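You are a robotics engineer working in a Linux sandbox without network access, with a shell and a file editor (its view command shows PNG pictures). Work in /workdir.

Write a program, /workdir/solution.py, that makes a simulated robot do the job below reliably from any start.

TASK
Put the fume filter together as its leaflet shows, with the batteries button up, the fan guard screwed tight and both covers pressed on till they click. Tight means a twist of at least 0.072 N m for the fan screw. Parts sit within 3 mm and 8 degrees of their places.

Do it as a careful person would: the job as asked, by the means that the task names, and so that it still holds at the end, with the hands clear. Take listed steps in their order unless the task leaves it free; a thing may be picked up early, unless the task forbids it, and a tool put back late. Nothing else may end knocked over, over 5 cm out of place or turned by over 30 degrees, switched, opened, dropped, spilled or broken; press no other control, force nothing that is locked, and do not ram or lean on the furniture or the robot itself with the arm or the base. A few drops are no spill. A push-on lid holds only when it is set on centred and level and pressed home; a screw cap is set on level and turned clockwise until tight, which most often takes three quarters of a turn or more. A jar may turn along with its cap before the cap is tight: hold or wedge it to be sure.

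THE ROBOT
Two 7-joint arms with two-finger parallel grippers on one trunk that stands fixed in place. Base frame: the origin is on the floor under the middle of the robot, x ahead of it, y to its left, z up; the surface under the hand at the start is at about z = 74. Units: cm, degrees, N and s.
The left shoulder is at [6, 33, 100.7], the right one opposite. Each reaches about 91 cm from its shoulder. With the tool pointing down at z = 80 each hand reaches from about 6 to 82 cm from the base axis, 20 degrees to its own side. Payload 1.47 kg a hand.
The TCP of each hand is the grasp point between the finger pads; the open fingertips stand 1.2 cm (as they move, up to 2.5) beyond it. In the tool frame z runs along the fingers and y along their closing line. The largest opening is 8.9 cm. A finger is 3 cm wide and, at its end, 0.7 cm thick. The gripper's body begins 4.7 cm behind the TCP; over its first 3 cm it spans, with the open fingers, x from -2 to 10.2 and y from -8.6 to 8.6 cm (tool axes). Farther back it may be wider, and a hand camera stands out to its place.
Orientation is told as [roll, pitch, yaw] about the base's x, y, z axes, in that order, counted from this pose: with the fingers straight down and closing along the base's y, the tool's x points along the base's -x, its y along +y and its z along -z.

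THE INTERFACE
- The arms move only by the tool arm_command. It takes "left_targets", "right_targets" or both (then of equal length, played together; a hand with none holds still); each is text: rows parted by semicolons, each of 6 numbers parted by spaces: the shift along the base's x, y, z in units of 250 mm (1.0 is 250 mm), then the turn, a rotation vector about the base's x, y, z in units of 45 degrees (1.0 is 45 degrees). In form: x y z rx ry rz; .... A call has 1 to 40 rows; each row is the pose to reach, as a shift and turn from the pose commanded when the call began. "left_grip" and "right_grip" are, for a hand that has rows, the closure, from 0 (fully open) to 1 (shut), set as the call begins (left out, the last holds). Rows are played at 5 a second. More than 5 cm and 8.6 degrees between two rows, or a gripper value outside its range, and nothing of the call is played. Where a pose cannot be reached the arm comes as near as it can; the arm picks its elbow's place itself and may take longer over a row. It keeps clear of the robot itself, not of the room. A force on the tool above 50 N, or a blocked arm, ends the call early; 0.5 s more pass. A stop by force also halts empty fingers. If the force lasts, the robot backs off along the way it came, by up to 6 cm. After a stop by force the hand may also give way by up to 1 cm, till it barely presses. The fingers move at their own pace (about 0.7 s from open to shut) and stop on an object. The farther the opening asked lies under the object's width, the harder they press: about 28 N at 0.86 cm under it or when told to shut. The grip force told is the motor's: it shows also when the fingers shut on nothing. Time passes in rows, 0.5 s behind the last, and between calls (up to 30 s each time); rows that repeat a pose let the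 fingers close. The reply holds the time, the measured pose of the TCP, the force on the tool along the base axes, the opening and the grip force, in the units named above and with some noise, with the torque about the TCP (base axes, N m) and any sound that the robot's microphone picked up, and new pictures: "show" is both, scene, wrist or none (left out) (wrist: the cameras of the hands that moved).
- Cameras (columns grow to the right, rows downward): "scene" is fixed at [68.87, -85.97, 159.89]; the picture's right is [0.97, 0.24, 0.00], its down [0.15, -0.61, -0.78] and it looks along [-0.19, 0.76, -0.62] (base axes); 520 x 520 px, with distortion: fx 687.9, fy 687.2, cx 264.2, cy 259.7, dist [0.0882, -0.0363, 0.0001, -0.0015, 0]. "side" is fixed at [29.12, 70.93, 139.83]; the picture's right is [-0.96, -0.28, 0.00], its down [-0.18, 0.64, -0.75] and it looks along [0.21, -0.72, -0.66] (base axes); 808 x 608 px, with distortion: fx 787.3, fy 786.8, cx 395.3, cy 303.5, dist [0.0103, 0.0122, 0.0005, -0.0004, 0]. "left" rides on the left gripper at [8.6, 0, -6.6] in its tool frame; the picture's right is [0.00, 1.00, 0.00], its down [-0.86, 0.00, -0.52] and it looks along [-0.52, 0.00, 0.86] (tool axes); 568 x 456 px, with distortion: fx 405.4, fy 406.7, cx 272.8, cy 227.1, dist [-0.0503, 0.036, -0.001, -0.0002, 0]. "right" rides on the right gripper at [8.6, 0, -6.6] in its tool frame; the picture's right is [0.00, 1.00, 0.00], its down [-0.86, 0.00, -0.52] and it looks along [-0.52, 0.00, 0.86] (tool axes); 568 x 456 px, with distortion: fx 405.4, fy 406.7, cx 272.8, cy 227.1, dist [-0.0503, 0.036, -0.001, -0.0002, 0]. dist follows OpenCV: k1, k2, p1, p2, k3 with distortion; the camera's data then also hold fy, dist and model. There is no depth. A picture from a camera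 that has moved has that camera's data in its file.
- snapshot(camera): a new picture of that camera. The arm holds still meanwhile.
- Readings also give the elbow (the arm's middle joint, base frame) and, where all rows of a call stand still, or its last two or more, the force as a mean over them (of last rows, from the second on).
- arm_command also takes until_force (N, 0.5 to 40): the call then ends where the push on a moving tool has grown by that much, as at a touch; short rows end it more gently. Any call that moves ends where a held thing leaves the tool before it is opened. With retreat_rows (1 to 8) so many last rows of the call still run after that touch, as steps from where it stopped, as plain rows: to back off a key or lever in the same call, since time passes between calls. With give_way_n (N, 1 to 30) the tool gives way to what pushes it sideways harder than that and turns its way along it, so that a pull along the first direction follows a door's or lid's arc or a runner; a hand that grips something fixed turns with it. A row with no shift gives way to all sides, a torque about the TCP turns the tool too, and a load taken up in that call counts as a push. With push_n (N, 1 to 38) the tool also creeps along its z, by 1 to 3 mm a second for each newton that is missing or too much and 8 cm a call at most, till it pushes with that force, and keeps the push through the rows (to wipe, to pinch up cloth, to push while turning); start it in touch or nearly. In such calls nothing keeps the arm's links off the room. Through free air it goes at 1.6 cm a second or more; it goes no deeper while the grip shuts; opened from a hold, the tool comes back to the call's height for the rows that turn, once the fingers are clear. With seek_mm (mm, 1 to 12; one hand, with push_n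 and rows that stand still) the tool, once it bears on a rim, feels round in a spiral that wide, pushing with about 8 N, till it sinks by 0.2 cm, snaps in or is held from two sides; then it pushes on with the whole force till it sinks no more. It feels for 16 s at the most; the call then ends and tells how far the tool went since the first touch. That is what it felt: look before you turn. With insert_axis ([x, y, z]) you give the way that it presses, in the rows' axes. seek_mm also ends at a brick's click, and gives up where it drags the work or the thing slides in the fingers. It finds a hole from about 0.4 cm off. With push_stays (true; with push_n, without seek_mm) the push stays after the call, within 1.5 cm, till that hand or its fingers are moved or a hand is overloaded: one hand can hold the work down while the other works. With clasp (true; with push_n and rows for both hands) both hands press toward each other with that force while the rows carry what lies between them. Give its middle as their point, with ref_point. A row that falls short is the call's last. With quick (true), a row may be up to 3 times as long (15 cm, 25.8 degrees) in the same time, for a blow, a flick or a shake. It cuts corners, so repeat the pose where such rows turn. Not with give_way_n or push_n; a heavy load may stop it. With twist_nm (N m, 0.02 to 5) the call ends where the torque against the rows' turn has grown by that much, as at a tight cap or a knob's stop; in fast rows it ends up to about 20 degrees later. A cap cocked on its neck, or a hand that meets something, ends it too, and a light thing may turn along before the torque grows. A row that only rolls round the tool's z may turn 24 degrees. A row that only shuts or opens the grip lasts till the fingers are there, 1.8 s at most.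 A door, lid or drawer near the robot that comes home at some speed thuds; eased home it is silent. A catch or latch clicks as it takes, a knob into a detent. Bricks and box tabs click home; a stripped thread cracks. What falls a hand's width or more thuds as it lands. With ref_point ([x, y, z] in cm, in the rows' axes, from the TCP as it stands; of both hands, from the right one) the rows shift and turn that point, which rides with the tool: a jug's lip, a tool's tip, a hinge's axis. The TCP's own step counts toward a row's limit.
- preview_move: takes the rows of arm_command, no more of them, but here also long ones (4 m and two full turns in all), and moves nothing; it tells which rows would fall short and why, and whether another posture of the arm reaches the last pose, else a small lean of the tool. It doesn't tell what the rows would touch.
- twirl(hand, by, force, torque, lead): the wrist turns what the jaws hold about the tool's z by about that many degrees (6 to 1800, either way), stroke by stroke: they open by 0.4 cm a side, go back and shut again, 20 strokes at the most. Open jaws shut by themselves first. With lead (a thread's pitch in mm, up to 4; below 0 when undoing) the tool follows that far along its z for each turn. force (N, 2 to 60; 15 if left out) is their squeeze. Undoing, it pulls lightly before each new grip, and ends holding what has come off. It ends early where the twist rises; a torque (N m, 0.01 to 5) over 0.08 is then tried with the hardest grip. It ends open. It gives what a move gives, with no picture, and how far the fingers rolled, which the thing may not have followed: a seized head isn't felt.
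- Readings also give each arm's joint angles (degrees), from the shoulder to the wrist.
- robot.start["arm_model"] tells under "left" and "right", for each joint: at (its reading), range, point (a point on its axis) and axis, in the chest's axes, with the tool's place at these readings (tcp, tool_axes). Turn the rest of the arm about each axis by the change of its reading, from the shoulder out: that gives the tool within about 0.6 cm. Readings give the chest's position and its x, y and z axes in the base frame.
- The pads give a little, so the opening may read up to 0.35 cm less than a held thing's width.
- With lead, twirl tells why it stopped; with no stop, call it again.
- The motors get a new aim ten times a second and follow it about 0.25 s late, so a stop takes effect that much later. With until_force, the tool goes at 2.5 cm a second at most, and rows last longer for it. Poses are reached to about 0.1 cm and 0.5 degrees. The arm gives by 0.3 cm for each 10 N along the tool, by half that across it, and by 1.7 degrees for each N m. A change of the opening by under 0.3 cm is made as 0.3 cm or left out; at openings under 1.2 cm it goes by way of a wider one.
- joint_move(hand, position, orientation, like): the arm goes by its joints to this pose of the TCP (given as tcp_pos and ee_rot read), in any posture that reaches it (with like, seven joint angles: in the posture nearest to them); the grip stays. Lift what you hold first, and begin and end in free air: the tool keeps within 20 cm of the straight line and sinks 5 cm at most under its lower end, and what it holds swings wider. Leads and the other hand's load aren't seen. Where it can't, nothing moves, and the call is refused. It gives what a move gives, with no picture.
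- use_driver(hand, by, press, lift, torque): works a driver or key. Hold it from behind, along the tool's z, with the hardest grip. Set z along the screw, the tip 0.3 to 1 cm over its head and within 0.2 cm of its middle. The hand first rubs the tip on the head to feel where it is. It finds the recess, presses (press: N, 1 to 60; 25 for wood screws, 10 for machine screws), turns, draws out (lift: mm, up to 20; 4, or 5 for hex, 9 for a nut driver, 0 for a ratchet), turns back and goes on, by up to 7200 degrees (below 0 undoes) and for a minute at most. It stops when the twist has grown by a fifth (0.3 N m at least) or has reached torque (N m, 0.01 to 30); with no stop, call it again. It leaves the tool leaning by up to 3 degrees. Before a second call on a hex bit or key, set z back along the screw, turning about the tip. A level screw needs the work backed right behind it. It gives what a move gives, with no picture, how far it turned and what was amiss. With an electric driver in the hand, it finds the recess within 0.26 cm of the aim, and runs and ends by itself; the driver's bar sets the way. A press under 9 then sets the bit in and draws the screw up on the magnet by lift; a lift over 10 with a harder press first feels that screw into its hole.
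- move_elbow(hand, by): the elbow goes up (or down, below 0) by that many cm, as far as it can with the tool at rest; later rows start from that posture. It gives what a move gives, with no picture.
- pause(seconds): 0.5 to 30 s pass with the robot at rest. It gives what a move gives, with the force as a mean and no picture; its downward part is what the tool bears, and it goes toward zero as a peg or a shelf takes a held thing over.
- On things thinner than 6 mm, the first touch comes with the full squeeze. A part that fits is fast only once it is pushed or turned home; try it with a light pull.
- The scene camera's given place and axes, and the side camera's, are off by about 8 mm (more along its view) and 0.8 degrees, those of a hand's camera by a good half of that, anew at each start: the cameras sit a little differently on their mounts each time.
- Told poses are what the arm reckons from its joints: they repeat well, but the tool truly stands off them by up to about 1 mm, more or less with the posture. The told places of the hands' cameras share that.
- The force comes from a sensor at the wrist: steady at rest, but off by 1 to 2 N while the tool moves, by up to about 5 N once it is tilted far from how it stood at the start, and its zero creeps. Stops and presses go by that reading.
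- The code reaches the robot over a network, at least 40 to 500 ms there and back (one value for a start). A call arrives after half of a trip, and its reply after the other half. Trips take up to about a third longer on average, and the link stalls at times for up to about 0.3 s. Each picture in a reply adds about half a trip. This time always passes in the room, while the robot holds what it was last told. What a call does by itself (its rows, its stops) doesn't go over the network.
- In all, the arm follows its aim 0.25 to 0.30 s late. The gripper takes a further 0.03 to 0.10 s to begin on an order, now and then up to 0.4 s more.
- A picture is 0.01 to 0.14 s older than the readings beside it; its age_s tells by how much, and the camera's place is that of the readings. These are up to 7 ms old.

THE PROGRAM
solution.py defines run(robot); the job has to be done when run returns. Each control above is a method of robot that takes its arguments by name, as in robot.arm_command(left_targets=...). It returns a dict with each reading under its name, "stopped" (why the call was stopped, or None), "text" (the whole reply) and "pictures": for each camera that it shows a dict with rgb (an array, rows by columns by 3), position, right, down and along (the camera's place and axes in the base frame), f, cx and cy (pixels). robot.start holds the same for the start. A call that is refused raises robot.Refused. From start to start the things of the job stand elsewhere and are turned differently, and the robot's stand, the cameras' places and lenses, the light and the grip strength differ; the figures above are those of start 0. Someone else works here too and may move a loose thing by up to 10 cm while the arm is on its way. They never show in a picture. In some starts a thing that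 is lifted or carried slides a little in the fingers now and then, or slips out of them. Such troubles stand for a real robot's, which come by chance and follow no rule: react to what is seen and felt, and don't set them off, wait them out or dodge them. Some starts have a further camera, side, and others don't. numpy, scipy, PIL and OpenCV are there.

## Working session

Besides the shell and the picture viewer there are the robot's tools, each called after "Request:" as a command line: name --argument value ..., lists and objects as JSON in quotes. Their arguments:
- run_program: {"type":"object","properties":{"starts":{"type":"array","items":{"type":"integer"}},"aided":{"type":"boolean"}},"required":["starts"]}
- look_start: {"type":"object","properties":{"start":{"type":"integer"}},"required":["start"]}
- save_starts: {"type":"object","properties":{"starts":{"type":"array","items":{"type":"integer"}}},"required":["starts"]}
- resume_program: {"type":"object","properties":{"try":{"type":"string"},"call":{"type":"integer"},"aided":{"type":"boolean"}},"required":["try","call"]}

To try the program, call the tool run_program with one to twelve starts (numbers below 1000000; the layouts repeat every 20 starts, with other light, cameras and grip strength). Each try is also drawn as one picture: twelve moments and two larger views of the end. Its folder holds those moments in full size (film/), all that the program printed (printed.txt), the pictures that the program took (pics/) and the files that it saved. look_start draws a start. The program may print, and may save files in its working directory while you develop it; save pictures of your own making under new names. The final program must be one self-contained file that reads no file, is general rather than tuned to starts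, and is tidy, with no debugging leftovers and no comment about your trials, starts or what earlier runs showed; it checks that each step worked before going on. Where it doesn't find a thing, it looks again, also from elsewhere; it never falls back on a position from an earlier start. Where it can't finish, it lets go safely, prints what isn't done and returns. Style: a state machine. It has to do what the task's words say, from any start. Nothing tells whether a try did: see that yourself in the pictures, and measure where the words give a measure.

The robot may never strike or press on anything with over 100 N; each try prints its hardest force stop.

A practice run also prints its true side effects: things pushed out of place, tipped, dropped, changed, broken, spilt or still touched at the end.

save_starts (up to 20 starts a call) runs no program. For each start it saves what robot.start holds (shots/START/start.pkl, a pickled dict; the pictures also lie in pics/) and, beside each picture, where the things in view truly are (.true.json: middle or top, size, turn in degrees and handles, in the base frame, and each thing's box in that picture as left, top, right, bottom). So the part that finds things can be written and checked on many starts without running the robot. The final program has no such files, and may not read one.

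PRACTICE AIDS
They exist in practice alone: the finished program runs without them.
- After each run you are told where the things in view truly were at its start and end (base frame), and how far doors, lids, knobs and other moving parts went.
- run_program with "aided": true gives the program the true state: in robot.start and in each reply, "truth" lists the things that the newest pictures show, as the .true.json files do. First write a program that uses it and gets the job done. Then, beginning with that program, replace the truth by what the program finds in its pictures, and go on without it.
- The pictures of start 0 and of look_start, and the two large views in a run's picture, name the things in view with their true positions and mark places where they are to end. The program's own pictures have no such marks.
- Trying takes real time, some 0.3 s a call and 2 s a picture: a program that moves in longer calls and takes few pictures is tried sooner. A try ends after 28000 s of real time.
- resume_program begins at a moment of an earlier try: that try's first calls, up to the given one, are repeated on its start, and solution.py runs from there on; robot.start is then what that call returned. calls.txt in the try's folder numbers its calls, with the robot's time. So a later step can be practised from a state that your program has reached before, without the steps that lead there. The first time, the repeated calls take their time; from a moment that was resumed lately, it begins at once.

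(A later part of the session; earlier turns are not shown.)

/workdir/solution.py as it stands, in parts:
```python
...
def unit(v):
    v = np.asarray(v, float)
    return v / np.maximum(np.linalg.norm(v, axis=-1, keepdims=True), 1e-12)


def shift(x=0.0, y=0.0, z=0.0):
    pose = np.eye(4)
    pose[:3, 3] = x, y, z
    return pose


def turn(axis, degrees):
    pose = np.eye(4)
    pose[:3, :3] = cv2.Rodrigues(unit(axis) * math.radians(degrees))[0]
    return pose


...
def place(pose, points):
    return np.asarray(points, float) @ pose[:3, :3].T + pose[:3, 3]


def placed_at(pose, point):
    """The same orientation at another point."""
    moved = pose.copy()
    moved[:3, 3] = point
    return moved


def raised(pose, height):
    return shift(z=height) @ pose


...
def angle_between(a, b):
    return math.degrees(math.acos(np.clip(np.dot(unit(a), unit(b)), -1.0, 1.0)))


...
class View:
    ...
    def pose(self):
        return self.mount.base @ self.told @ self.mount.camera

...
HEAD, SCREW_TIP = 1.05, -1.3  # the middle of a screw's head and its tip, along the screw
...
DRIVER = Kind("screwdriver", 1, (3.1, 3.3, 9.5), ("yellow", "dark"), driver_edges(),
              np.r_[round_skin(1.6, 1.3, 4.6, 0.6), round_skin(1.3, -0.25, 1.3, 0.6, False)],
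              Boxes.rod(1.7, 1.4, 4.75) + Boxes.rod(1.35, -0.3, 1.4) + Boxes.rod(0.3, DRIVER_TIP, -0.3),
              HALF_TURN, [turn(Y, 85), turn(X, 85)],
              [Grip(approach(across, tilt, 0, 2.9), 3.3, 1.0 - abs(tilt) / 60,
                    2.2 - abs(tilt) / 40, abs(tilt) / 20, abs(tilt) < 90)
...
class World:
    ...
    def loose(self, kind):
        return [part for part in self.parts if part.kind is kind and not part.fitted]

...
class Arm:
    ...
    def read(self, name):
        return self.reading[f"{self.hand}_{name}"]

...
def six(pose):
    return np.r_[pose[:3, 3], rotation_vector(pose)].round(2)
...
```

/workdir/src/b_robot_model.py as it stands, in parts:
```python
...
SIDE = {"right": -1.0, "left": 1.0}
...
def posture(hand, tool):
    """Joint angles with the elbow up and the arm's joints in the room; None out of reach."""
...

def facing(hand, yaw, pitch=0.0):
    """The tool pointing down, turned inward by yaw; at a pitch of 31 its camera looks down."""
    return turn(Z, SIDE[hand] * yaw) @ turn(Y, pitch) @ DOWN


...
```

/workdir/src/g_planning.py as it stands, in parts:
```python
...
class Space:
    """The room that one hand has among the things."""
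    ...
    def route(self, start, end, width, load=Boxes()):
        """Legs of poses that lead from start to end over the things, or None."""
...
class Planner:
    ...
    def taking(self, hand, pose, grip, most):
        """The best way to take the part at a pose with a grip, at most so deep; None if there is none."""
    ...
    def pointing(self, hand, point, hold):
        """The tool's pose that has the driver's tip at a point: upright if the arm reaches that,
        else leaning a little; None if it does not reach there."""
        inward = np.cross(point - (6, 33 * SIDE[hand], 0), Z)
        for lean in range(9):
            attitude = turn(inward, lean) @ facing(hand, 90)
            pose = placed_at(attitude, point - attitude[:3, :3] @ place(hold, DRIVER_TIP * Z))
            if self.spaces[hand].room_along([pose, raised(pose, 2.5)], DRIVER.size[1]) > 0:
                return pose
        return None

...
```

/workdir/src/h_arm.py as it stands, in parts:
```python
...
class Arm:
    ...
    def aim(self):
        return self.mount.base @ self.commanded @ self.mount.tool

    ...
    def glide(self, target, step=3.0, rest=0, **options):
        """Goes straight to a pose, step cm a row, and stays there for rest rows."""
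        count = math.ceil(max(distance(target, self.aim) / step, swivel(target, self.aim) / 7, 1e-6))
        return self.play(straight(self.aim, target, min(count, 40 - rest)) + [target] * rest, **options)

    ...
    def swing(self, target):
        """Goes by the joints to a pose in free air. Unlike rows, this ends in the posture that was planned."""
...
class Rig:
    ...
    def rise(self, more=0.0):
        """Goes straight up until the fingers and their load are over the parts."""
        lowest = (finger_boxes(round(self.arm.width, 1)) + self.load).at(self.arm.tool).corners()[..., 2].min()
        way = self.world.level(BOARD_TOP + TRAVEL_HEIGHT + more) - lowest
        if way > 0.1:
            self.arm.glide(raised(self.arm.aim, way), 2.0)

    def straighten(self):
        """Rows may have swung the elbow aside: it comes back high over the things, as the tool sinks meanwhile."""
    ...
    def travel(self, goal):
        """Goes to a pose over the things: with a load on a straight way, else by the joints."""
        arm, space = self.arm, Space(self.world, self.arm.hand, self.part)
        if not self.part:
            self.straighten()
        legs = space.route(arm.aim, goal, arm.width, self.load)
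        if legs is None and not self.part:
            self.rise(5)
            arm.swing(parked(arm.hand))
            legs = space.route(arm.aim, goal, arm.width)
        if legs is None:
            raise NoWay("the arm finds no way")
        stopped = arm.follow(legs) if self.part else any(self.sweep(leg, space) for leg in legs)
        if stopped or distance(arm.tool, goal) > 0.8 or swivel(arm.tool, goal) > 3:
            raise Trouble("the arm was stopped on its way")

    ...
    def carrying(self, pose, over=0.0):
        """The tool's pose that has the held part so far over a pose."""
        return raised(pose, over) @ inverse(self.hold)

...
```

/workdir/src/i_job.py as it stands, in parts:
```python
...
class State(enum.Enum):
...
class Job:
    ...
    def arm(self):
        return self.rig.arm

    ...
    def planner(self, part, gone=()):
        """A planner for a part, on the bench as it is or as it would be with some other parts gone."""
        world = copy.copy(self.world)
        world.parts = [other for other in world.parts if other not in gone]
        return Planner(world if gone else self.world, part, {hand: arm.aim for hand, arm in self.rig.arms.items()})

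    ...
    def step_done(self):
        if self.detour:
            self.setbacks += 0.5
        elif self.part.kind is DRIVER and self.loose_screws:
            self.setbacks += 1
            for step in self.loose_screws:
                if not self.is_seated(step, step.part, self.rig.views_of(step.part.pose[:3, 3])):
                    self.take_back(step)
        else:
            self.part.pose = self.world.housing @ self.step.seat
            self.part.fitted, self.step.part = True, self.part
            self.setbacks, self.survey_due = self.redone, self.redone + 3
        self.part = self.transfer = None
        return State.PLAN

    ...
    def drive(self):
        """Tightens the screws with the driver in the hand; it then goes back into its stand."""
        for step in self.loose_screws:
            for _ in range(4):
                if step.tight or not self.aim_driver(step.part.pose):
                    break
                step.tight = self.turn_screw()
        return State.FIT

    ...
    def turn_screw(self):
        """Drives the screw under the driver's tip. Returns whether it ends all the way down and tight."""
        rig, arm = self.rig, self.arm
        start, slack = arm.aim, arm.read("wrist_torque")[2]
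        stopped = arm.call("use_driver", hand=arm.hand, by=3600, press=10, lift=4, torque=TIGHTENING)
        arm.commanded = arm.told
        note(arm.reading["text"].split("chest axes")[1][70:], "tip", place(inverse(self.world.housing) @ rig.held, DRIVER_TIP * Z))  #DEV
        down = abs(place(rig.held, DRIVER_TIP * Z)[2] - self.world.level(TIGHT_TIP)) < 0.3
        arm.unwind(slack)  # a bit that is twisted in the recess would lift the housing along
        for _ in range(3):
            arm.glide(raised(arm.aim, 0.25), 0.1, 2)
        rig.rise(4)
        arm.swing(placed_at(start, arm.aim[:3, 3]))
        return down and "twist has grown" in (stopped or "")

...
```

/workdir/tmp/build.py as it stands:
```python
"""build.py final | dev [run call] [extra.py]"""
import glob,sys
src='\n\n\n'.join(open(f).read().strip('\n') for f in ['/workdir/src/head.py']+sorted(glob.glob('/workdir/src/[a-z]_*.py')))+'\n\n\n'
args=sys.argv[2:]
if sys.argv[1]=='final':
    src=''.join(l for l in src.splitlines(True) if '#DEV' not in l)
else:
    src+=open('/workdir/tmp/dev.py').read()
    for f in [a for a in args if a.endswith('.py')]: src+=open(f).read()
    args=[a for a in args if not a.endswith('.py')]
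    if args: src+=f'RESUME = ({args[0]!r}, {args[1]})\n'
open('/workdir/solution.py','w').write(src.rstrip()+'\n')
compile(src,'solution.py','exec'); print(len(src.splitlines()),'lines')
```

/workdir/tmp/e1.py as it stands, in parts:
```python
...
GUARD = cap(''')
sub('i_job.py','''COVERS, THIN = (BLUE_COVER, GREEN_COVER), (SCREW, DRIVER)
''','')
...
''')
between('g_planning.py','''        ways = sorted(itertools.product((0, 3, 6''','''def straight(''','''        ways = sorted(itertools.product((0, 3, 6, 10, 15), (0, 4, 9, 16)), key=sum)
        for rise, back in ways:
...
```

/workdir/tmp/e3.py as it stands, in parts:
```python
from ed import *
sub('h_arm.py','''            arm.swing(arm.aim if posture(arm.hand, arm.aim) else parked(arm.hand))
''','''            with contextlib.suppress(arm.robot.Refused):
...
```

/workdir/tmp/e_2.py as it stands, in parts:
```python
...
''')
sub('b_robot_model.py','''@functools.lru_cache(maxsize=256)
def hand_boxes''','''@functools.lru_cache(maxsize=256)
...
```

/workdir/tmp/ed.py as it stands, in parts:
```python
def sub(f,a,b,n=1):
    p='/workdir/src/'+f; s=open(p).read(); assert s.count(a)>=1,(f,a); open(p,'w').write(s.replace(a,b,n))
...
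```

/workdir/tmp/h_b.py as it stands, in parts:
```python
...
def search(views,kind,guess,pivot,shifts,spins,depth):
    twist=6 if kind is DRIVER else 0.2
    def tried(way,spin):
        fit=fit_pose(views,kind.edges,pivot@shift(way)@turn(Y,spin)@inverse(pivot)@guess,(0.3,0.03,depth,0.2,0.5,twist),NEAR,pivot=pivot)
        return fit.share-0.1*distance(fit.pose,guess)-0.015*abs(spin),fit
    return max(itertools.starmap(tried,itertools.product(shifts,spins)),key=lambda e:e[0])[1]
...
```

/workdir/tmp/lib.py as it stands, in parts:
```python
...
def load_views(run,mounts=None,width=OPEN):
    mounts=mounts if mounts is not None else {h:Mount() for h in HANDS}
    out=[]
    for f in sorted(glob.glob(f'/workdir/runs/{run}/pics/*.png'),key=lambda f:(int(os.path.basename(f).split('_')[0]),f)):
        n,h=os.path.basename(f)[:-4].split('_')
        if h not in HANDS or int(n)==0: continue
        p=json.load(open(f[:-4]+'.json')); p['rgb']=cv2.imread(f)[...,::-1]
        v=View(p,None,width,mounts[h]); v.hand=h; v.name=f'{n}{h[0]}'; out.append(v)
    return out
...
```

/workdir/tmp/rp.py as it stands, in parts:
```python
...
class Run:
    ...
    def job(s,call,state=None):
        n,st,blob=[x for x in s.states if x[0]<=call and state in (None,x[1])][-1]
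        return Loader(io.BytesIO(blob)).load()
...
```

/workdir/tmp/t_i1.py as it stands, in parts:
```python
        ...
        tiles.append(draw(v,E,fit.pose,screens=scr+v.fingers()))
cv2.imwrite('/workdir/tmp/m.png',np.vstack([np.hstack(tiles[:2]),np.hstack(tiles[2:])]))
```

```bash
cd /workdir/tmp; sed -n 1,52p ../src/b_robot_model.py; cat > e2.py <<'EOF'
from ed import *
sub('b_robot_model.py','''def facing(hand''','''def inward(hand, pose):
    """The level way from a pose toward the hand's shoulder."""
    return unit((np.array([6.0, 33 * SIDE[hand], 0.0]) - pose[:3, 3]) * (1, 1, 0))


def within_reach(hand, pose):
    """The pose, drawn toward the shoulder if the arm does not quite reach it."""
    return next((drawn for way in range(6) if posture(hand, drawn := shift(*way * inward(hand, pose)) @ pose)), pose)


def facing(hand''')
sub('g_planning.py','''        inward = np.cross(point - (6, 33 * SIDE[hand], 0), Z)
        for lean in range(9):
            attitude = turn(inward, lean) @ facing(hand, 90)''','''        axis = np.cross(Z, inward(hand, shift(*point)))
        for lean in range(9):
            attitude = turn(axis, lean) @ facing(hand, 90)''')
sub('h_arm.py','''        if not self.part:
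            self.straighten()
''','''        if not self.part:
            self.straighten()
        elif not posture(arm.hand, arm.aim):
            self.rise()
            arm.glide(within_reach(arm.hand, arm.aim))
''')
sub('i_job.py','''        arm.swing(placed_at(start, arm.aim[:3, 3]))''','''        arm.swing(within_reach(arm.hand, placed_at(start, arm.aim[:3, 3])))''')
sub('i_job.py','''        for step in self.loose_screws:
            for _ in range(4):''','''        self.then = State.FIT
        for step in self.loose_screws:
            for _ in range(4):''')
sub('i_job.py','''                step.tight = self.turn_screw()
        return State.FIT''','''                step.tight = self.turn_screw()
        return self.then''')
EOF
python3 e2.py; cat > t2.py <<'EOF'
from rp import *
R=Run('057_start131'); job=R.job(991,'DRIVE'); arm=job.arm; rig=job.rig
print(posture('right',arm.aim), six(within_reach('right',arm.aim))[:3], six(arm.aim)[:3])
p=np.array([69.,2,81]); print(unit(np.cross(p-(6,-33,0),Z)), unit(np.cross(Z,inward('right',shift(*p)))))
a=within_reach('right',arm.aim); sp=Space(job.world,'right',rig.part)
goal=raised(rig.carrying(job.world.housing@job.transfer.goal,4),2.5); print([len(l) for l in sp.route(a,goal,arm.width,rig.load)])
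for s in job.loose_screws:
    h=job.planner(job.part).pointing('right',place(s.part.pose,-SCREW_TIP*Z)+2.1*Z,rig.hold); print(six(h)[:3],angle_between(h[:3,2],-Z),[len(l) for l in sp.route(a,raised(h,2.5),arm.width,rig.load)])
    print('left',job.planner(job.part).pointing('left',place(s.part.pose,-SCREW_TIP*Z)+2.1*Z,rig.hold) is not None)
pl=R.job(955,'PLAN'); P=pl.planner(pl.world.loose(DRIVER)[0])
print([P.taking('left',P.part.pose,g,g.most) is not None for g in DRIVER.grips if g.tilt<1])
EOF
OMP_NUM_THREADS=1 python3 t2.py; python3 build.py final; python3 -m pyflakes ../solution.py 2>&1 | head; awk 'length>120{print FILENAME":"FNR": "length}' ../solution.py
```

```text
# --------------------------------------------------------------------------- the robot's shape

HANDS = ("right", "left")
SIDE = {"right": -1.0, "left": 1.0}
OPEN = 8.89
LENS = frame((-0.5158, 0, 0.8567), (-0.8567, 0, -0.5158), (8.6, 0, -6.6))  # camera in the tool
UPPER_ARM, FOREARM, WRIST_OFFSET, WRIST_TO_TCP = (5.25, 29.3), (-7.75, 34.25), 7.6, 24.7
JOINT_RANGE = np.array([[-170, 170], [-110, 112], [-170, 170], [32, 170],
                        [-170, 170], [14, 165], [-168, 168]])
OTHER_SHOULDER = {hand: Boxes.spanning((-2, 14, -25 * side, -41 * side, 60, 108)) for hand, side in SIDE.items()}
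TRUNK = sum(OTHER_SHOULDER.values(), Boxes.spanning((-12, 14, -45, 45, 0, 75)))


def fingertip(width):
    """How far the fingertips stand beyond the TCP at an opening."""
    return math.sqrt(5.5 ** 2 - (width / 2 - 0.9) ** 2) - 3.0


@functools.lru_cache(maxsize=256)
def finger_boxes(width):
    tip, inner = fingertip(width), width / 2
    boxes = Boxes()
    for side in (-1, 1):
        boxes += Boxes.spanning(
            (-1.55, 1.55, side * inner, side * (inner + 0.72), tip - 1.2, tip),
            (-1.6, 1.6, side * inner, side * (inner + 1.35), tip - 4.4, tip - 1.2))
    return boxes


@functools.lru_cache(maxsize=256)
def tip_corners(width):
    """The corners of the fingertips, at an opening and at a slightly wider one."""
    return (finger_boxes(width) + finger_boxes(min(OPEN, width + 1))).corners()[::2].reshape(-1, 3)


@functools.lru_cache(maxsize=256)
def hand_boxes(width):
    """The fingers' links, the gripper's body and the camera, in the tool frame."""
    tip, inner = fingertip(width), width / 2
    boxes = Boxes()
    for side in (-1, 1):
        boxes += Boxes.bar((0, side * (inner + 0.7), tip - 3.9),
                           (0, side * (inner + 3.0), tip - 6.6), 1.0, 1.6)
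    return (boxes + Boxes.bar((3, 0, -12.8), (8.5, 0, -8.8), 0.7, 0.7, Y)
            + Boxes.spanning((-2.6, 2.6, -5.4, 5.4, -7.7, -4.7), (-3.8, 3.8, -5.4, 5.4, -19, -7.7),
                             (-6.1, -3.0, -2.5, 2.5, -12.3, -7.8))
            + Boxes.spanning((-1.5, 1.5, -1.3, 1.3, -3.0, 0.0)).at(LENS))


def posture(hand, tool):
    """Joint angles with the elbow up and the arm's joints in the room; None out of reach."""
    mirror = np.diag([1.0, -SIDE[hand], 1.0, 1.0])
None [67.98  1.31 93.64] [68.86  1.79 93.64]
[ 0.486 -0.874  0.   ] [ 0.486 -0.874  0.   ]
[5, 5, 1]
[68.68  1.6  91.13] 4.999999999999992 [1, 5]
left True
[63.89  1.99 91.15] 0.0 [1, 5]
left True
[False, False]
2801 lines
python3.13: No module named pyflakes
```

```bash
cd /workdir/tmp; cat > tidy.py <<'EOF'
import ast,re,collections,builtins
s=open('/workdir/solution.py').read(); t=ast.parse(s)
loads=collections.Counter([n.id for n in ast.walk(t) if isinstance(n,ast.Name) and isinstance(n.ctx,ast.Load)]+[n.attr for n in ast.walk(t) if isinstance(n,ast.Attribute) and isinstance(n.ctx,ast.Load)])
defs={n.name for n in ast.walk(t) if isinstance(n,(ast.FunctionDef,ast.ClassDef))}|{n.id for n in ast.walk(t) if isinstance(n,ast.Name) and isinstance(n.ctx,ast.Store)}|{n.attr for n in ast.walk(t) if isinstance(n,ast.Attribute) and isinstance(n.ctx,ast.Store)}|{a.asname or a.name for n in ast.walk(t) if isinstance(n,(ast.Import,ast.ImportFrom)) for a in n.names}
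args={a.arg for n in ast.walk(t) if isinstance(n,ast.arguments) for a in n.args+n.kwonlyargs+[x for x in (n.vararg,n.kwarg) if x]}|{n.name for n in ast.walk(t) if isinstance(n,ast.ExceptHandler)}
print('unused',sorted(d for d in defs if not loads[d] and not d.startswith('__')))
print('undefined',{n.id for n in ast.walk(t) if isinstance(n,ast.Name) and isinstance(n.ctx,ast.Load)}-defs-args-set(dir(builtins)))
for f in ast.walk(t):
    if isinstance(f,ast.FunctionDef):
        st={n.id for n in ast.walk(f) if isinstance(n,ast.Name) and isinstance(n.ctx,ast.Store)}|{a.arg for a in f.args.args}
        ld={n.id for n in ast.walk(f) if isinstance(n,ast.Name) and isinstance(n.ctx,ast.Load)}
        u=st-ld-{'_','self','cls'}
        if u: print(f.name,u)
print([l for l in s.splitlines() if re.search(r'note\(|show\(|tell\(|DEV|truth|open\(',l)])
print(len(re.findall(r'\n\n\n\n',s)))
EOF
python3 tidy.py; grep -n "^# ---" -B3 ../solution.py | head -30; cp ../solution.py ../bak/solution_final_2320.py; cp -r ../src ../bak/src_29_2320
```

```text
unused ['_', 'check', 'drag', 'drive', 'finish', 'grille', 'locate', 'orange', 'plan', 'recover', 'review', 'set_down', 'shiny', 'survey', 'yellow']
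undefined set()
[]
0
19-from scipy.spatial.transform import Rotation
20-
21-
22:# --------------------------------------------------------------------------- geometry
--
180-        return points[:, 2] + np.where(enter < leave, leave, -np.inf).max(0)
181-
182-
183:# --------------------------------------------------------------------------- the robot's shape
--
299-    return placed_at(attitude, point - away * camera[:3, 2] - camera[:3, 3])
300-
301-
302:# --------------------------------------------------------------------------- pictures and edges
--
671-    return max([best] + fits, key=lambda fit: fit.support(0.9) - (0.04 * most + 15) * min(2, distance(fit.pose, guess)))
672-
673-
674:# --------------------------------------------------------------------------- the things
--
945-RACK_STEPS = [Step(SCREW, RACK @ shift(*hole), 1.3, 0.3, 0.55, BOARD_TOP, RACK_EDGES) for hole in RACK_HOLES]
946-
947-
948:# --------------------------------------------------------------------------- calibration
--
1064-    return foot @ turn(X, LEAFLET_SLOPE) if strength > 0.03 else None
1065-
1066-
1067:# --------------------------------------------------------------------------- finding the parts
--
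```

Request:
run_program --starts '[61,63,65,66,71,73,74,76]'

```text
start 61: the program ran to its end; ended at 1340 s after 665 calls; force stops 0; side effects: none; picture: runs/058_start61/film.png
truly, at the start (base frame, cm): green battery middle [72.3, 7.1, 77.5], turned 41.0 degrees; green battery middle [47.2, 9.7, 77.5], turned -119.0 degrees; yellow dust filter middle [55.5, 29.0, 77.5], turned -90.0 degrees; carbon cartridge middle [39.6, 29.0, 77.5], turned -118.0 degrees; carbon cartridge middle [44.2, -6.3, 77.5], turned -141.0 degrees; filter fan middle [68.5, -13.7, 75.6], turned 99.0 degrees; fan guard middle [73.3, -26.6, 75.2], turned -17.0 degrees; fan screw middle [58.6, -14.5, 75.2], turned -97.0 degrees; fan screw middle [54.6, -1.3, 75.2], turned -73.0 degrees; green battery cover middle [69.9, 28.2, 76.1], turned -19.0 degrees; blue cartridge cover middle [42.3, 20.7, 76.1], turned 142.0 degrees; stubby screwdriver middle [52.0, -23.7, 79.7], turned 95.0 degrees; fume filter parts board middle [56.0, 2.5, 75.9], turned -90.0 degrees; fume filter housing middle [61.5, 2.5, 76.9], turned -90.0 degrees
truly, at the end (base frame, cm): green battery middle [60.2, 9.9, 77.9], turned 35.0 degrees; green battery middle [62.6, 9.9, 77.9], turned -130.0 degrees; yellow dust filter middle [61.4, 6.9, 77.9], turned -90.0 degrees; carbon cartridge middle [61.4, 5.0, 77.9], turned -90.0 degrees; carbon cartridge middle [61.4, 2.8, 77.9], turned -90.0 degrees; filter fan middle [61.4, -3.0, 79.2], turned 90.0 degrees; fan guard middle [61.4, -3.1, 79.8], turned -90.0 degrees; fan screw middle [64.1, -3.0, 79.4], turned -26.0 degrees; fan screw middle [58.7, -3.0, 79.4], turned 108.0 degrees; green battery cover middle [61.4, 9.9, 79.7],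 turned -90.0 degrees; blue cartridge cover middle [61.4, 4.6, 79.7], turned -90.0 degrees; folded teal t-shirt middle [57.7, 54.1, 76.9], turned -89.0 degrees; stubby screwdriver middle [51.8, -23.7, 79.7], turned 79.0 degrees; folded teal t-shirt middle [59.4, 54.6, 74.9], turned -91.0 degrees
take, battery: the part has left the fingers
The fume filter is put together.

start 63: the program ran to its end; ended at 1334 s after 632 calls; force stops 0; side effects: none; picture: runs/058_start63/film.png
truly, at the start (base frame, cm): green battery middle [44.0, -7.0, 77.5], turned -85.0 degrees; green battery middle [64.3, -1.0, 77.5], turned -99.0 degrees; yellow dust filter middle [50.5, 24.0, 77.5], turned -90.0 degrees; carbon cartridge middle [64.3, 15.4, 77.5], turned 136.0 degrees; carbon cartridge middle [63.9, 4.2, 77.5], turned 143.0 degrees; filter fan middle [44.8, 0.3, 75.6], turned 147.0 degrees; fan guard middle [59.1, -30.4, 75.3], turned 14.0 degrees; fan screw middle [66.1, -21.8, 75.2], turned 0.0 degrees; fan screw middle [57.7, 9.6, 75.2], turned 39.0 degrees; green battery cover middle [60.5, 25.0, 76.1], turned -90.0 degrees; blue cartridge cover middle [35.2, 19.2, 76.1], turned -143.0 degrees; stubby screwdriver middle [47.0, -28.7, 79.7], turned 95.0 degrees; fume filter parts board middle [51.0, -2.5, 75.9], turned -90.0 degrees; fume filter housing middle [56.5, -2.5, 76.9], turned -90.0 degrees; folded teal t-shirt middle [52.7, 49.1, 76.9], turned -89.0 degrees; folded teal t-shirt middle [54.4, 49.6, 74.9], turned -91.0 degrees
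truly, at the end (base frame, cm): green battery middle [57.7, 4.8, 77.9], turned -84.0 degrees; green battery middle [55.2, 4.9, 77.9], turned 169.0 degrees; yellow dust filter middle [56.4, 1.8, 77.9], turned -90.0 degrees; carbon cartridge middle [56.4, 0.0, 77.9], turned 90.0 degrees; carbon cartridge middle [56.4, -2.3, 77.9], turned 90.0 degrees; filter fan middle [56.4, -8.0, 79.2], turned 91.0 degrees; fan guard middle [56.5, -8.0, 79.8], turned 91.0 degrees; fan screw middle [59.2, -8.0, 79.4], turned 93.0 degrees; fan screw middle [53.8, -8.0, 79.4], turned -169.0 degrees; green battery cover middle [56.5, 4.9, 79.7], turned -90.0 degrees; blue cartridge cover middle [56.5, -0.4, 79.7], turned 90.0 degrees; folded teal t-shirt middle [52.7, 49.1, 76.9], turned -89.0 degrees; stubby screwdriver middle [46.9, -28.5, 79.7], turned 90.0 degrees; folded teal t-shirt middle [54.4, 49.6, 74.9], turned -91.0 degrees
take, screw: the fingers missed the part
fit, screw: the part has left the fingers
The fume filter is put together.

start 65: the program ran to its end; ended at 1118 s after 567 calls; force stops 0; side effects: none; picture: runs/058_start65/film.png
truly, at the start (base frame, cm): green battery middle [36.1, 10.5, 74.9], turned -90.0 degrees; green battery middle [42.7, 28.6, 77.5], turned 99.0 degrees; yellow dust filter middle [55.5, 29.0, 77.5], turned -90.0 degrees; carbon cartridge middle [52.6, 20.6, 77.5], turned 71.0 degrees; carbon cartridge middle [69.3, 17.6, 77.5], turned 94.0 degrees; filter fan middle [67.6, -14.6, 75.6], turned -168.0 degrees; fan guard middle [64.6, -29.6, 75.3], turned -114.0 degrees; fan screw middle [54.8, 6.5, 75.2], turned -121.0 degrees; fan screw middle [46.6, 6.3, 75.2], turned -126.0 degrees; green battery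 cover middle [66.9, 27.7, 76.1], turned -94.0 degrees; blue cartridge cover middle [40.8, 20.3, 76.1], turned -174.0 degrees; stubby screwdriver middle [52.0, -23.6, 79.7], turned 95.0 degrees; fume filter parts board middle [56.0, 2.5, 75.9], turned -90.0 degrees; fume filter housing middle [61.5, 2.5, 76.9], turned -90.0 degrees
truly, at the end (base frame, cm): green battery middle [60.3, 9.9, 77.9], turned -31.0 degrees; green battery middle [62.8, 9.9, 77.9], turned 105.0 degrees; yellow dust filter middle [61.5, 6.9, 77.9], turned -90.0 degrees; carbon cartridge middle [61.5, 2.8, 77.9], turned 90.0 degrees; carbon cartridge middle [61.5, 5.0, 77.9], turned 90.0 degrees; filter fan middle [61.6, -3.0, 79.2], turned -90.0 degrees; fan guard middle [61.6, -3.0, 79.8], turned 91.0 degrees; fan screw middle [58.9, -3.0, 79.4], turned 176.0 degrees; green battery cover middle [61.5, 9.9, 79.7], turned -90.0 degrees; blue cartridge cover middle [61.5, 4.6, 79.7], turned 90.0 degrees; folded teal t-shirt middle [57.6, 54.1, 76.9], turned -89.0 degrees; folded teal t-shirt middle [59.3, 54.6, 74.9], turned -91.0 degrees; stubby screwdriver middle [51.9, -23.6, 79.7], turned 95.0 degrees
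take, screw: the part is not where it was
The fume filter is put together.

start 66: the program ran to its end; ended at 1390 s after 625 calls; force stops 0; side effects: none; picture: runs/058_start66/film.png
truly, at the start (base frame, cm): green battery middle [44.4, 22.9, 77.5], turned -177.0 degrees; green battery middle [70.9, -5.1, 77.5], turned -30.0 degrees; yellow dust filter middle [55.5, 29.0, 77.5], turned -90.0 degrees; carbon cartridge middle [45.7, 4.0, 77.5], turned 179.0 degrees; carbon cartridge middle [71.7, 12.4, 77.5], turned 123.0 degrees; filter fan middle [43.8, -6.1, 75.6], turned -76.0 degrees; fan guard middle [71.9, -25.3, 75.3], turned -103.0 degrees; fan screw middle [53.1, 2.2, 75.2], turned -164.0 degrees; fan screw middle [39.9, 4.7, 75.1], turned 127.0 degrees; green battery cover middle [71.1, 20.0, 76.1], turned -174.0 degrees; blue cartridge cover middle [44.7, 12.8, 76.1], turned -38.0 degrees; stubby screwdriver middle [52.0, -23.6, 79.7], turned 95.0 degrees; fume filter parts board middle [56.0, 2.5, 75.9], turned -90.0 degrees; fume filter housing middle [61.5, 2.5, 76.9], turned -90.0 degrees; folded teal t-shirt middle [57.6, 54.1, 76.9], turned -89.0 degrees
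truly, at the end (base frame, cm): green battery middle [62.6, 9.9, 77.9], turned -177.0 degrees; green battery middle [60.2, 9.9, 77.9], turned 31.0 degrees; yellow dust filter middle [61.4, 6.9, 77.9], turned -90.0 degrees; carbon cartridge middle [61.4, 2.8, 77.9], turned 90.0 degrees; carbon cartridge middle [61.4, 5.0, 77.9], turned 90.0 degrees; filter fan middle [61.4, -3.0, 79.2], turned -89.0 degrees; fan guard middle [61.4, -3.0, 79.8], turned -89.0 degrees; fan screw middle [58.7, -3.0, 79.4], turned -63.0 degrees; fan screw middle [64.1, -3.0, 79.4], turned -42.0 degrees; green battery cover middle [61.4, 9.9, 79.7], turned -90.0 degrees; blue cartridge cover middle [61.4, 4.6, 79.7], turned -90.0 degrees; folded teal t-shirt middle [57.6, 54.1, 76.9], turned -89.0 degrees; folded teal t-shirt middle [59.3, 54.6, 74.9], turned -91.0 degrees; stubby screwdriver middle [52.0, -23.8, 79.7], turned 101.0 degrees
fit, screw: the part has slid too far in the fingers
take, screw: the fingers missed the part
The fume filter is put together.

start 71: the program ran to its end; ended at 1369 s after 735 calls; force stops 0; side effects: none; picture: runs/058_start71/film.png
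truly, at the start (base frame, cm): green battery middle [48.6, 16.1, 77.5], turned -5.0 degrees; green battery middle [51.5, 20.3, 77.5], turned 160.0 degrees; yellow dust filter middle [60.5, 34.0, 77.5], turned -90.0 degrees; carbon cartridge middle [69.2, 34.9, 77.5], turned 156.0 degrees; carbon cartridge middle [56.1, 13.9, 77.5], turned 121.0 degrees; filter fan middle [69.3, -12.1, 75.6], turned 91.0 degrees; fan guard middle [73.9, -24.4, 75.3], turned 164.0 degrees; fan screw middle [53.4, 25.6, 75.2], turned 126.0 degrees; fan screw middle [68.3, -7.2, 75.2], turned 3.0 degrees; green battery cover middle [51.4, 33.3, 76.1], turned 45.0 degrees; blue cartridge cover middle [56.9, 5.4, 76.1], turned 85.0 degrees; stubby screwdriver middle [57.0, -18.6, 79.7], turned 95.0 degrees; fume filter parts board middle [61.0, 7.5, 75.9], turned -90.0 degrees; fume filter housing middle [66.5, 7.5, 76.9], turned -90.0 degrees
truly, at the end (base frame, cm): green battery middle [65.3, 14.9, 77.9], turned 134.0 degrees; green battery middle [67.8, 14.9, 77.9], turned 151.0 degrees; yellow dust filter middle [66.5, 11.9, 77.9], turned -90.0 degrees; carbon cartridge middle [66.5, 7.8, 77.9], turned 90.0 degrees; carbon cartridge middle [66.5, 10.0, 77.9], turned 90.0 degrees; filter fan middle [66.5, 2.0, 79.2], turned 91.0 degrees; fan guard middle [66.5, 2.0, 79.8], turned 91.0 degrees; fan screw middle [69.2, 2.0, 79.4], turned 74.0 degrees; fan screw middle [63.8, 2.0, 79.4], turned 101.0 degrees; green battery cover middle [66.5, 14.9, 79.7], turned 90.0 degrees; blue cartridge cover middle [66.5, 9.6, 79.7], turned 90.0 degrees
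take, screw: the fingers missed the part
drive, screwdriver: it found no way there; nothing moved
The fume filter is put together.

start 73: the program ran to its end; ended at 1330 s after 604 calls; force stops 0; side effects: none; picture: runs/058_start73/film.png
truly, at the start (base frame, cm): green battery middle [51.7, -6.4, 77.5], turned -9.0 degrees; green battery middle [48.2, 15.4, 77.5], turned 160.0 degrees; yellow dust filter middle [50.5, 34.0, 77.5], turned -90.0 degrees; carbon cartridge middle [70.7, 33.7, 76.6], turned -87.0 degrees; carbon cartridge middle [35.0, 26.4, 77.5], turned -19.0 degrees; filter fan middle [41.5, -2.4, 75.6], turned 124.0 degrees; fan guard middle [63.0, -21.3, 75.3], turned 77.0 degrees; fan screw middle [65.7, -12.2, 75.2], turned -37.0 degrees; fan screw middle [66.5, 7.9, 75.2], turned -160.0 degrees; green battery cover middle [43.8, 23.1, 76.1], turned 69.0 degrees; blue cartridge cover middle [35.6, 13.2, 76.1], turned 24.0 degrees; stubby screwdriver middle [47.0, -18.6, 79.7], turned 95.0 degrees; fume filter housing middle [56.5, 7.5, 76.9], turned -90.0 degrees; fume filter parts board middle [51.0, 7.5, 75.9], turned -90.0 degrees; folded teal t-shirt middle [52.6, 59.1, 76.9], turned -89.0 degrees; folded teal t-shirt middle [54.3, 59.6, 74.9], turned -91.0 degrees
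truly, at the end (base frame, cm): green battery middle [57.7, 15.0, 77.9], turned -9.0 degrees; green battery middle [55.2, 15.0, 77.9], turned -140.0 degrees; yellow dust filter middle [56.5, 12.0, 77.9], turned -90.0 degrees; carbon cartridge middle [56.5, 10.1, 77.9], turned -90.0 degrees; carbon cartridge middle [56.5, 7.9, 77.9], turned -90.0 degrees; filter fan middle [56.5, 2.1, 79.2], turned 90.0 degrees; fan guard middle [56.6, 2.2, 79.8], turned 90.0 degrees; fan screw middle [59.2, 2.1, 79.4], turned 149.0 degrees; fan screw middle [53.8, 2.1, 79.4], turned 107.0 degrees; green battery cover middle [56.5, 15.0, 79.7], turned 90.0 degrees; blue cartridge cover middle [56.5, 9.7, 79.7], turned 90.0 degrees; folded teal t-shirt middle [52.6, 59.1, 76.9], turned -89.0 degrees; folded teal t-shirt middle [54.3, 59.6, 74.9], turned -91.0 degrees; stubby screwdriver middle [47.0, -18.7, 79.7], turned 103.0 degrees
The fume filter is put together.

start 74: the program ran to its end; ended at 1429 s after 617 calls; force stops 0; side effects: none; picture: runs/058_start74/film.png
truly, at the start (base frame, cm): green battery middle [74.7, 3.9, 76.4], turned -135.0 degrees; green battery middle [70.2, -3.4, 77.5], turned 26.0 degrees; yellow dust filter middle [55.5, 34.0, 77.5], turned -90.0 degrees; carbon cartridge middle [48.9, 19.0, 77.5], turned -180.0 degrees; carbon cartridge middle [54.2, 1.4, 77.5], turned 29.0 degrees; filter fan middle [42.7, -2.8, 75.6], turned -51.0 degrees; fan guard middle [68.2, -21.4, 75.3], turned 23.0 degrees; fan screw middle [48.9, -12.3, 75.2], turned -116.0 degrees; fan screw middle [60.8, -3.9, 75.2], turned 7.0 degrees; green battery cover middle [73.5, 32.9, 75.9], turned -75.0 degrees; blue cartridge cover middle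 [40.1, 29.0, 76.1], turned 103.0 degrees; stubby screwdriver middle [52.0, -18.6, 79.7], turned 95.0 degrees; fume filter parts board middle [56.0, 7.5, 75.9], turned -90.0 degrees; fume filter housing middle [61.5, 7.5, 76.9], turned -90.0 degrees
truly, at the end (base frame, cm): green battery middle [60.3, 15.0, 77.9], turned -113.0 degrees; green battery middle [62.7, 15.0, 77.9], turned 9.0 degrees; carbon cartridge middle [61.5, 10.1, 77.9], turned 90.0 degrees; carbon cartridge middle [61.5, 7.9, 77.9], turned 90.0 degrees; filter fan middle [61.5, 2.1, 79.2], turned -90.0 degrees; fan guard middle [61.5, 2.1, 79.8], turned -90.0 degrees; fan screw middle [64.2, 2.1, 79.4], turned -40.0 degrees; fan screw middle [58.8, 2.1, 79.4], turned 64.0 degrees; green battery cover middle [61.5, 15.0, 79.7], turned -90.0 degrees; blue cartridge cover middle [61.5, 9.7, 79.7], turned 90.0 degrees; folded teal t-shirt middle [57.6, 59.1, 76.9], turned -89.0 degrees; folded teal t-shirt middle [59.3, 59.6, 74.9], turned -91.0 degrees
take, screw: the part is not where it was
The fume filter is put together.

start 76: the program ran to its end; ended at 1367 s after 642 calls; force stops 0; side effects: none; picture: runs/058_start76/film.png
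truly, at the start (base frame, cm): green battery middle [60.0, 2.4, 76.3], turned 19.0 degrees; green battery middle [54.9, 14.8, 77.5], turned 153.0 degrees; yellow dust filter middle [40.5, 24.0, 77.5], turned -90.0 degrees; carbon cartridge middle [54.2, -7.5, 77.5], turned 129.0 degrees; carbon cartridge middle [30.1, 13.2, 77.5], turned -1.0 degrees; filter fan middle [52.0, -18.2, 75.6], turned -26.0 degrees; fan guard middle [57.7, -31.8, 75.2], turned 28.0 degrees; fan screw middle [39.5, 15.5, 75.2], turned -178.0 degrees; fan screw middle [30.8, -4.2, 75.2], turned -89.0 degrees; green battery cover middle [59.3, 26.2, 75.6], turned 7.0 degrees; blue cartridge cover middle [31.1, -10.9, 76.1], turned 54.0 degrees; stubby screwdriver middle [37.0, -28.7, 79.7], turned 95.0 degrees; fume filter housing middle [46.5, -2.5, 76.9], turned -90.0 degrees; fume filter parts board middle [41.0, -2.5, 75.9], turned -90.0 degrees; folded teal t-shirt middle [42.6, 49.1, 76.9], turned -89.0 degrees; folded teal t-shirt middle [44.3, 49.6, 74.9], turned -91.0 degrees
truly, at the end (base frame, cm): green battery middle [45.1, 5.0, 77.9], turned -150.0 degrees; green battery middle [47.6, 5.0, 77.9], turned 141.0 degrees; yellow dust filter middle [46.3, 2.0, 77.9], turned -90.0 degrees; carbon cartridge middle [46.3, -2.1, 77.9], turned -90.0 degrees; carbon cartridge middle [46.3, 0.1, 77.9], turned -90.0 degrees; filter fan middle [46.3, -7.9, 79.2], turned -90.0 degrees; fan guard middle [46.3, -7.9, 79.8], turned 90.0 degrees; green battery cover middle [46.3, 5.0, 79.7], turned -90.0 degrees; blue cartridge cover middle [46.3, -0.3, 79.7], turned 90.0 degrees; folded teal t-shirt middle [42.6, 49.1, 76.9], turned -89.0 degrees; stubby screwdriver middle [36.8, -28.7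, 79.7], turned 95.0 degrees; folded teal t-shirt middle [44.3, 49.6, 74.9], turned -91.0 degrees
The fume filter is put together.
```

```bash
cd /workdir/tmp; cmp ../solution.py ../bak/solution_final_2320.py && echo same; ls ../runs/058_start74/film | head -20; cat > fin.py <<'EOF'
"""fin.py RUN... : for each run, two late wrist pictures and the end view"""
import sys,glob,os,cv2,numpy as np
rows=[]
for run in sys.argv[1:]:
    fs=sorted(glob.glob(f'/workdir/runs/{run}/pics/*.png'),key=lambda f:int(os.path.basename(f).split('_')[0]))
    T=[cv2.resize(cv2.imread(fs[k]),(340,273),interpolation=cv2.INTER_AREA) for k in (-6,-2)]
    film=cv2.imread(f'/workdir/runs/{run}/film.png'); T.append(cv2.resize(film[600:,:640],(437,273),interpolation=cv2.INTER_AREA))
    cv2.putText(T[0],run,(3,14),0,.5,(0,0,255),1,16); rows.append(np.hstack(T))
cv2.imwrite('/workdir/tmp/m.png',np.vstack(rows))
EOF
python3 fin.py 058_start65 058_start71 058_start74 058_start76
```

```text
same
00_0s.png
01_44s.png
02_85s.png
03_143s.png
04_206s.png
05_296s.png
06_417s.png
07_576s.png
08_756s.png
09_992s.png
10_1231s.png
11_1429s.png
```

View /workdir/tmp/m.png

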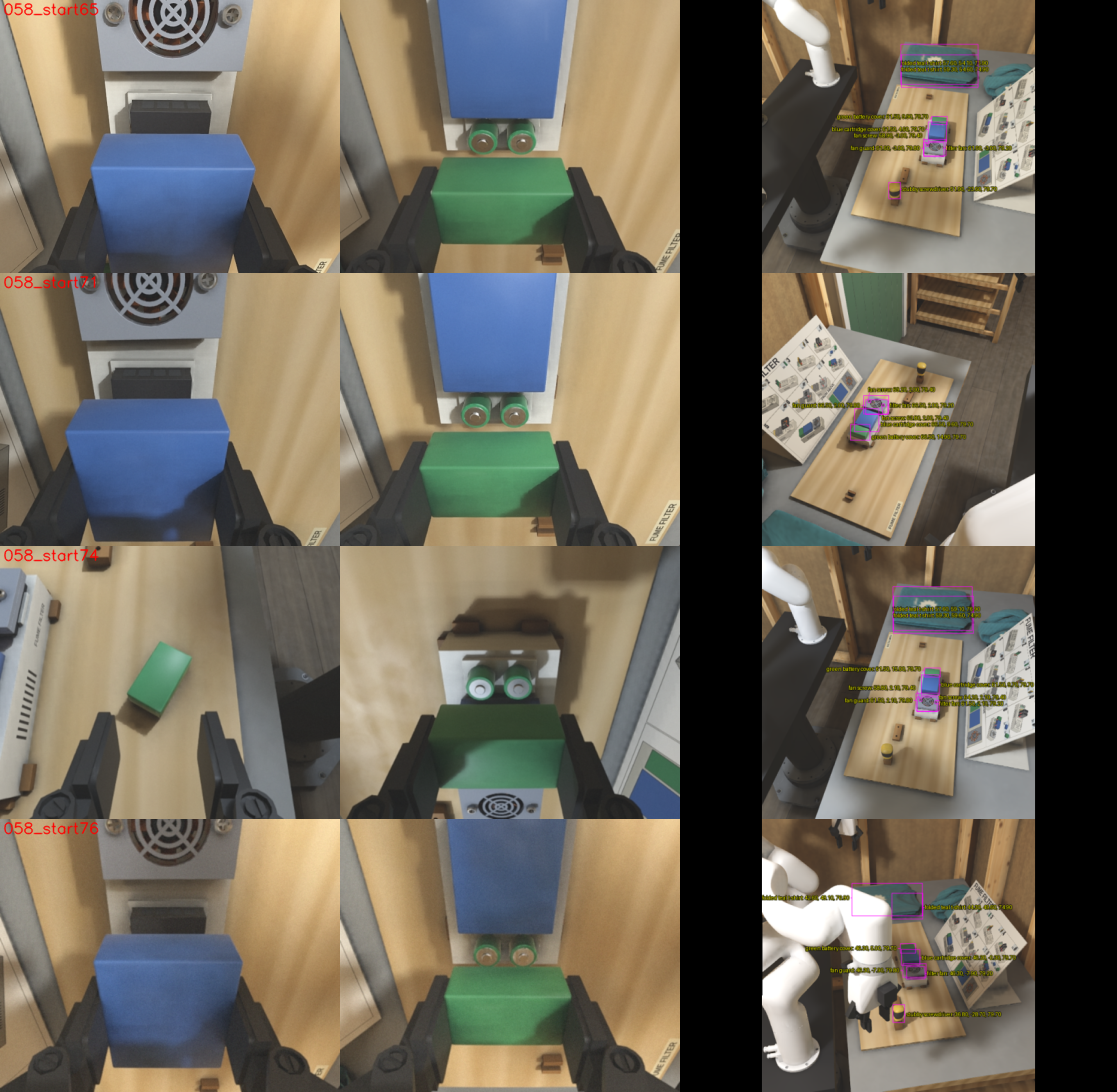

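```bash
cd /workdir; cmp solution.py bak/solution_final_2320.py && echo same; wc solution.py; ls runs | tail -12; free -m; ls runs/058_start74/pics | wc -l
```

```text
same
  2799  17457 141256 solution.py
057_start131
057_start135
057_start138
057_start139
058_start61
058_start63
058_start65
058_start66
058_start71
058_start73
058_start74
058_start76
               total        used        free      shared  buff/cache   available
Mem:            3984         392        3544          13         304        3592
Swap:              0           0           0
328
```

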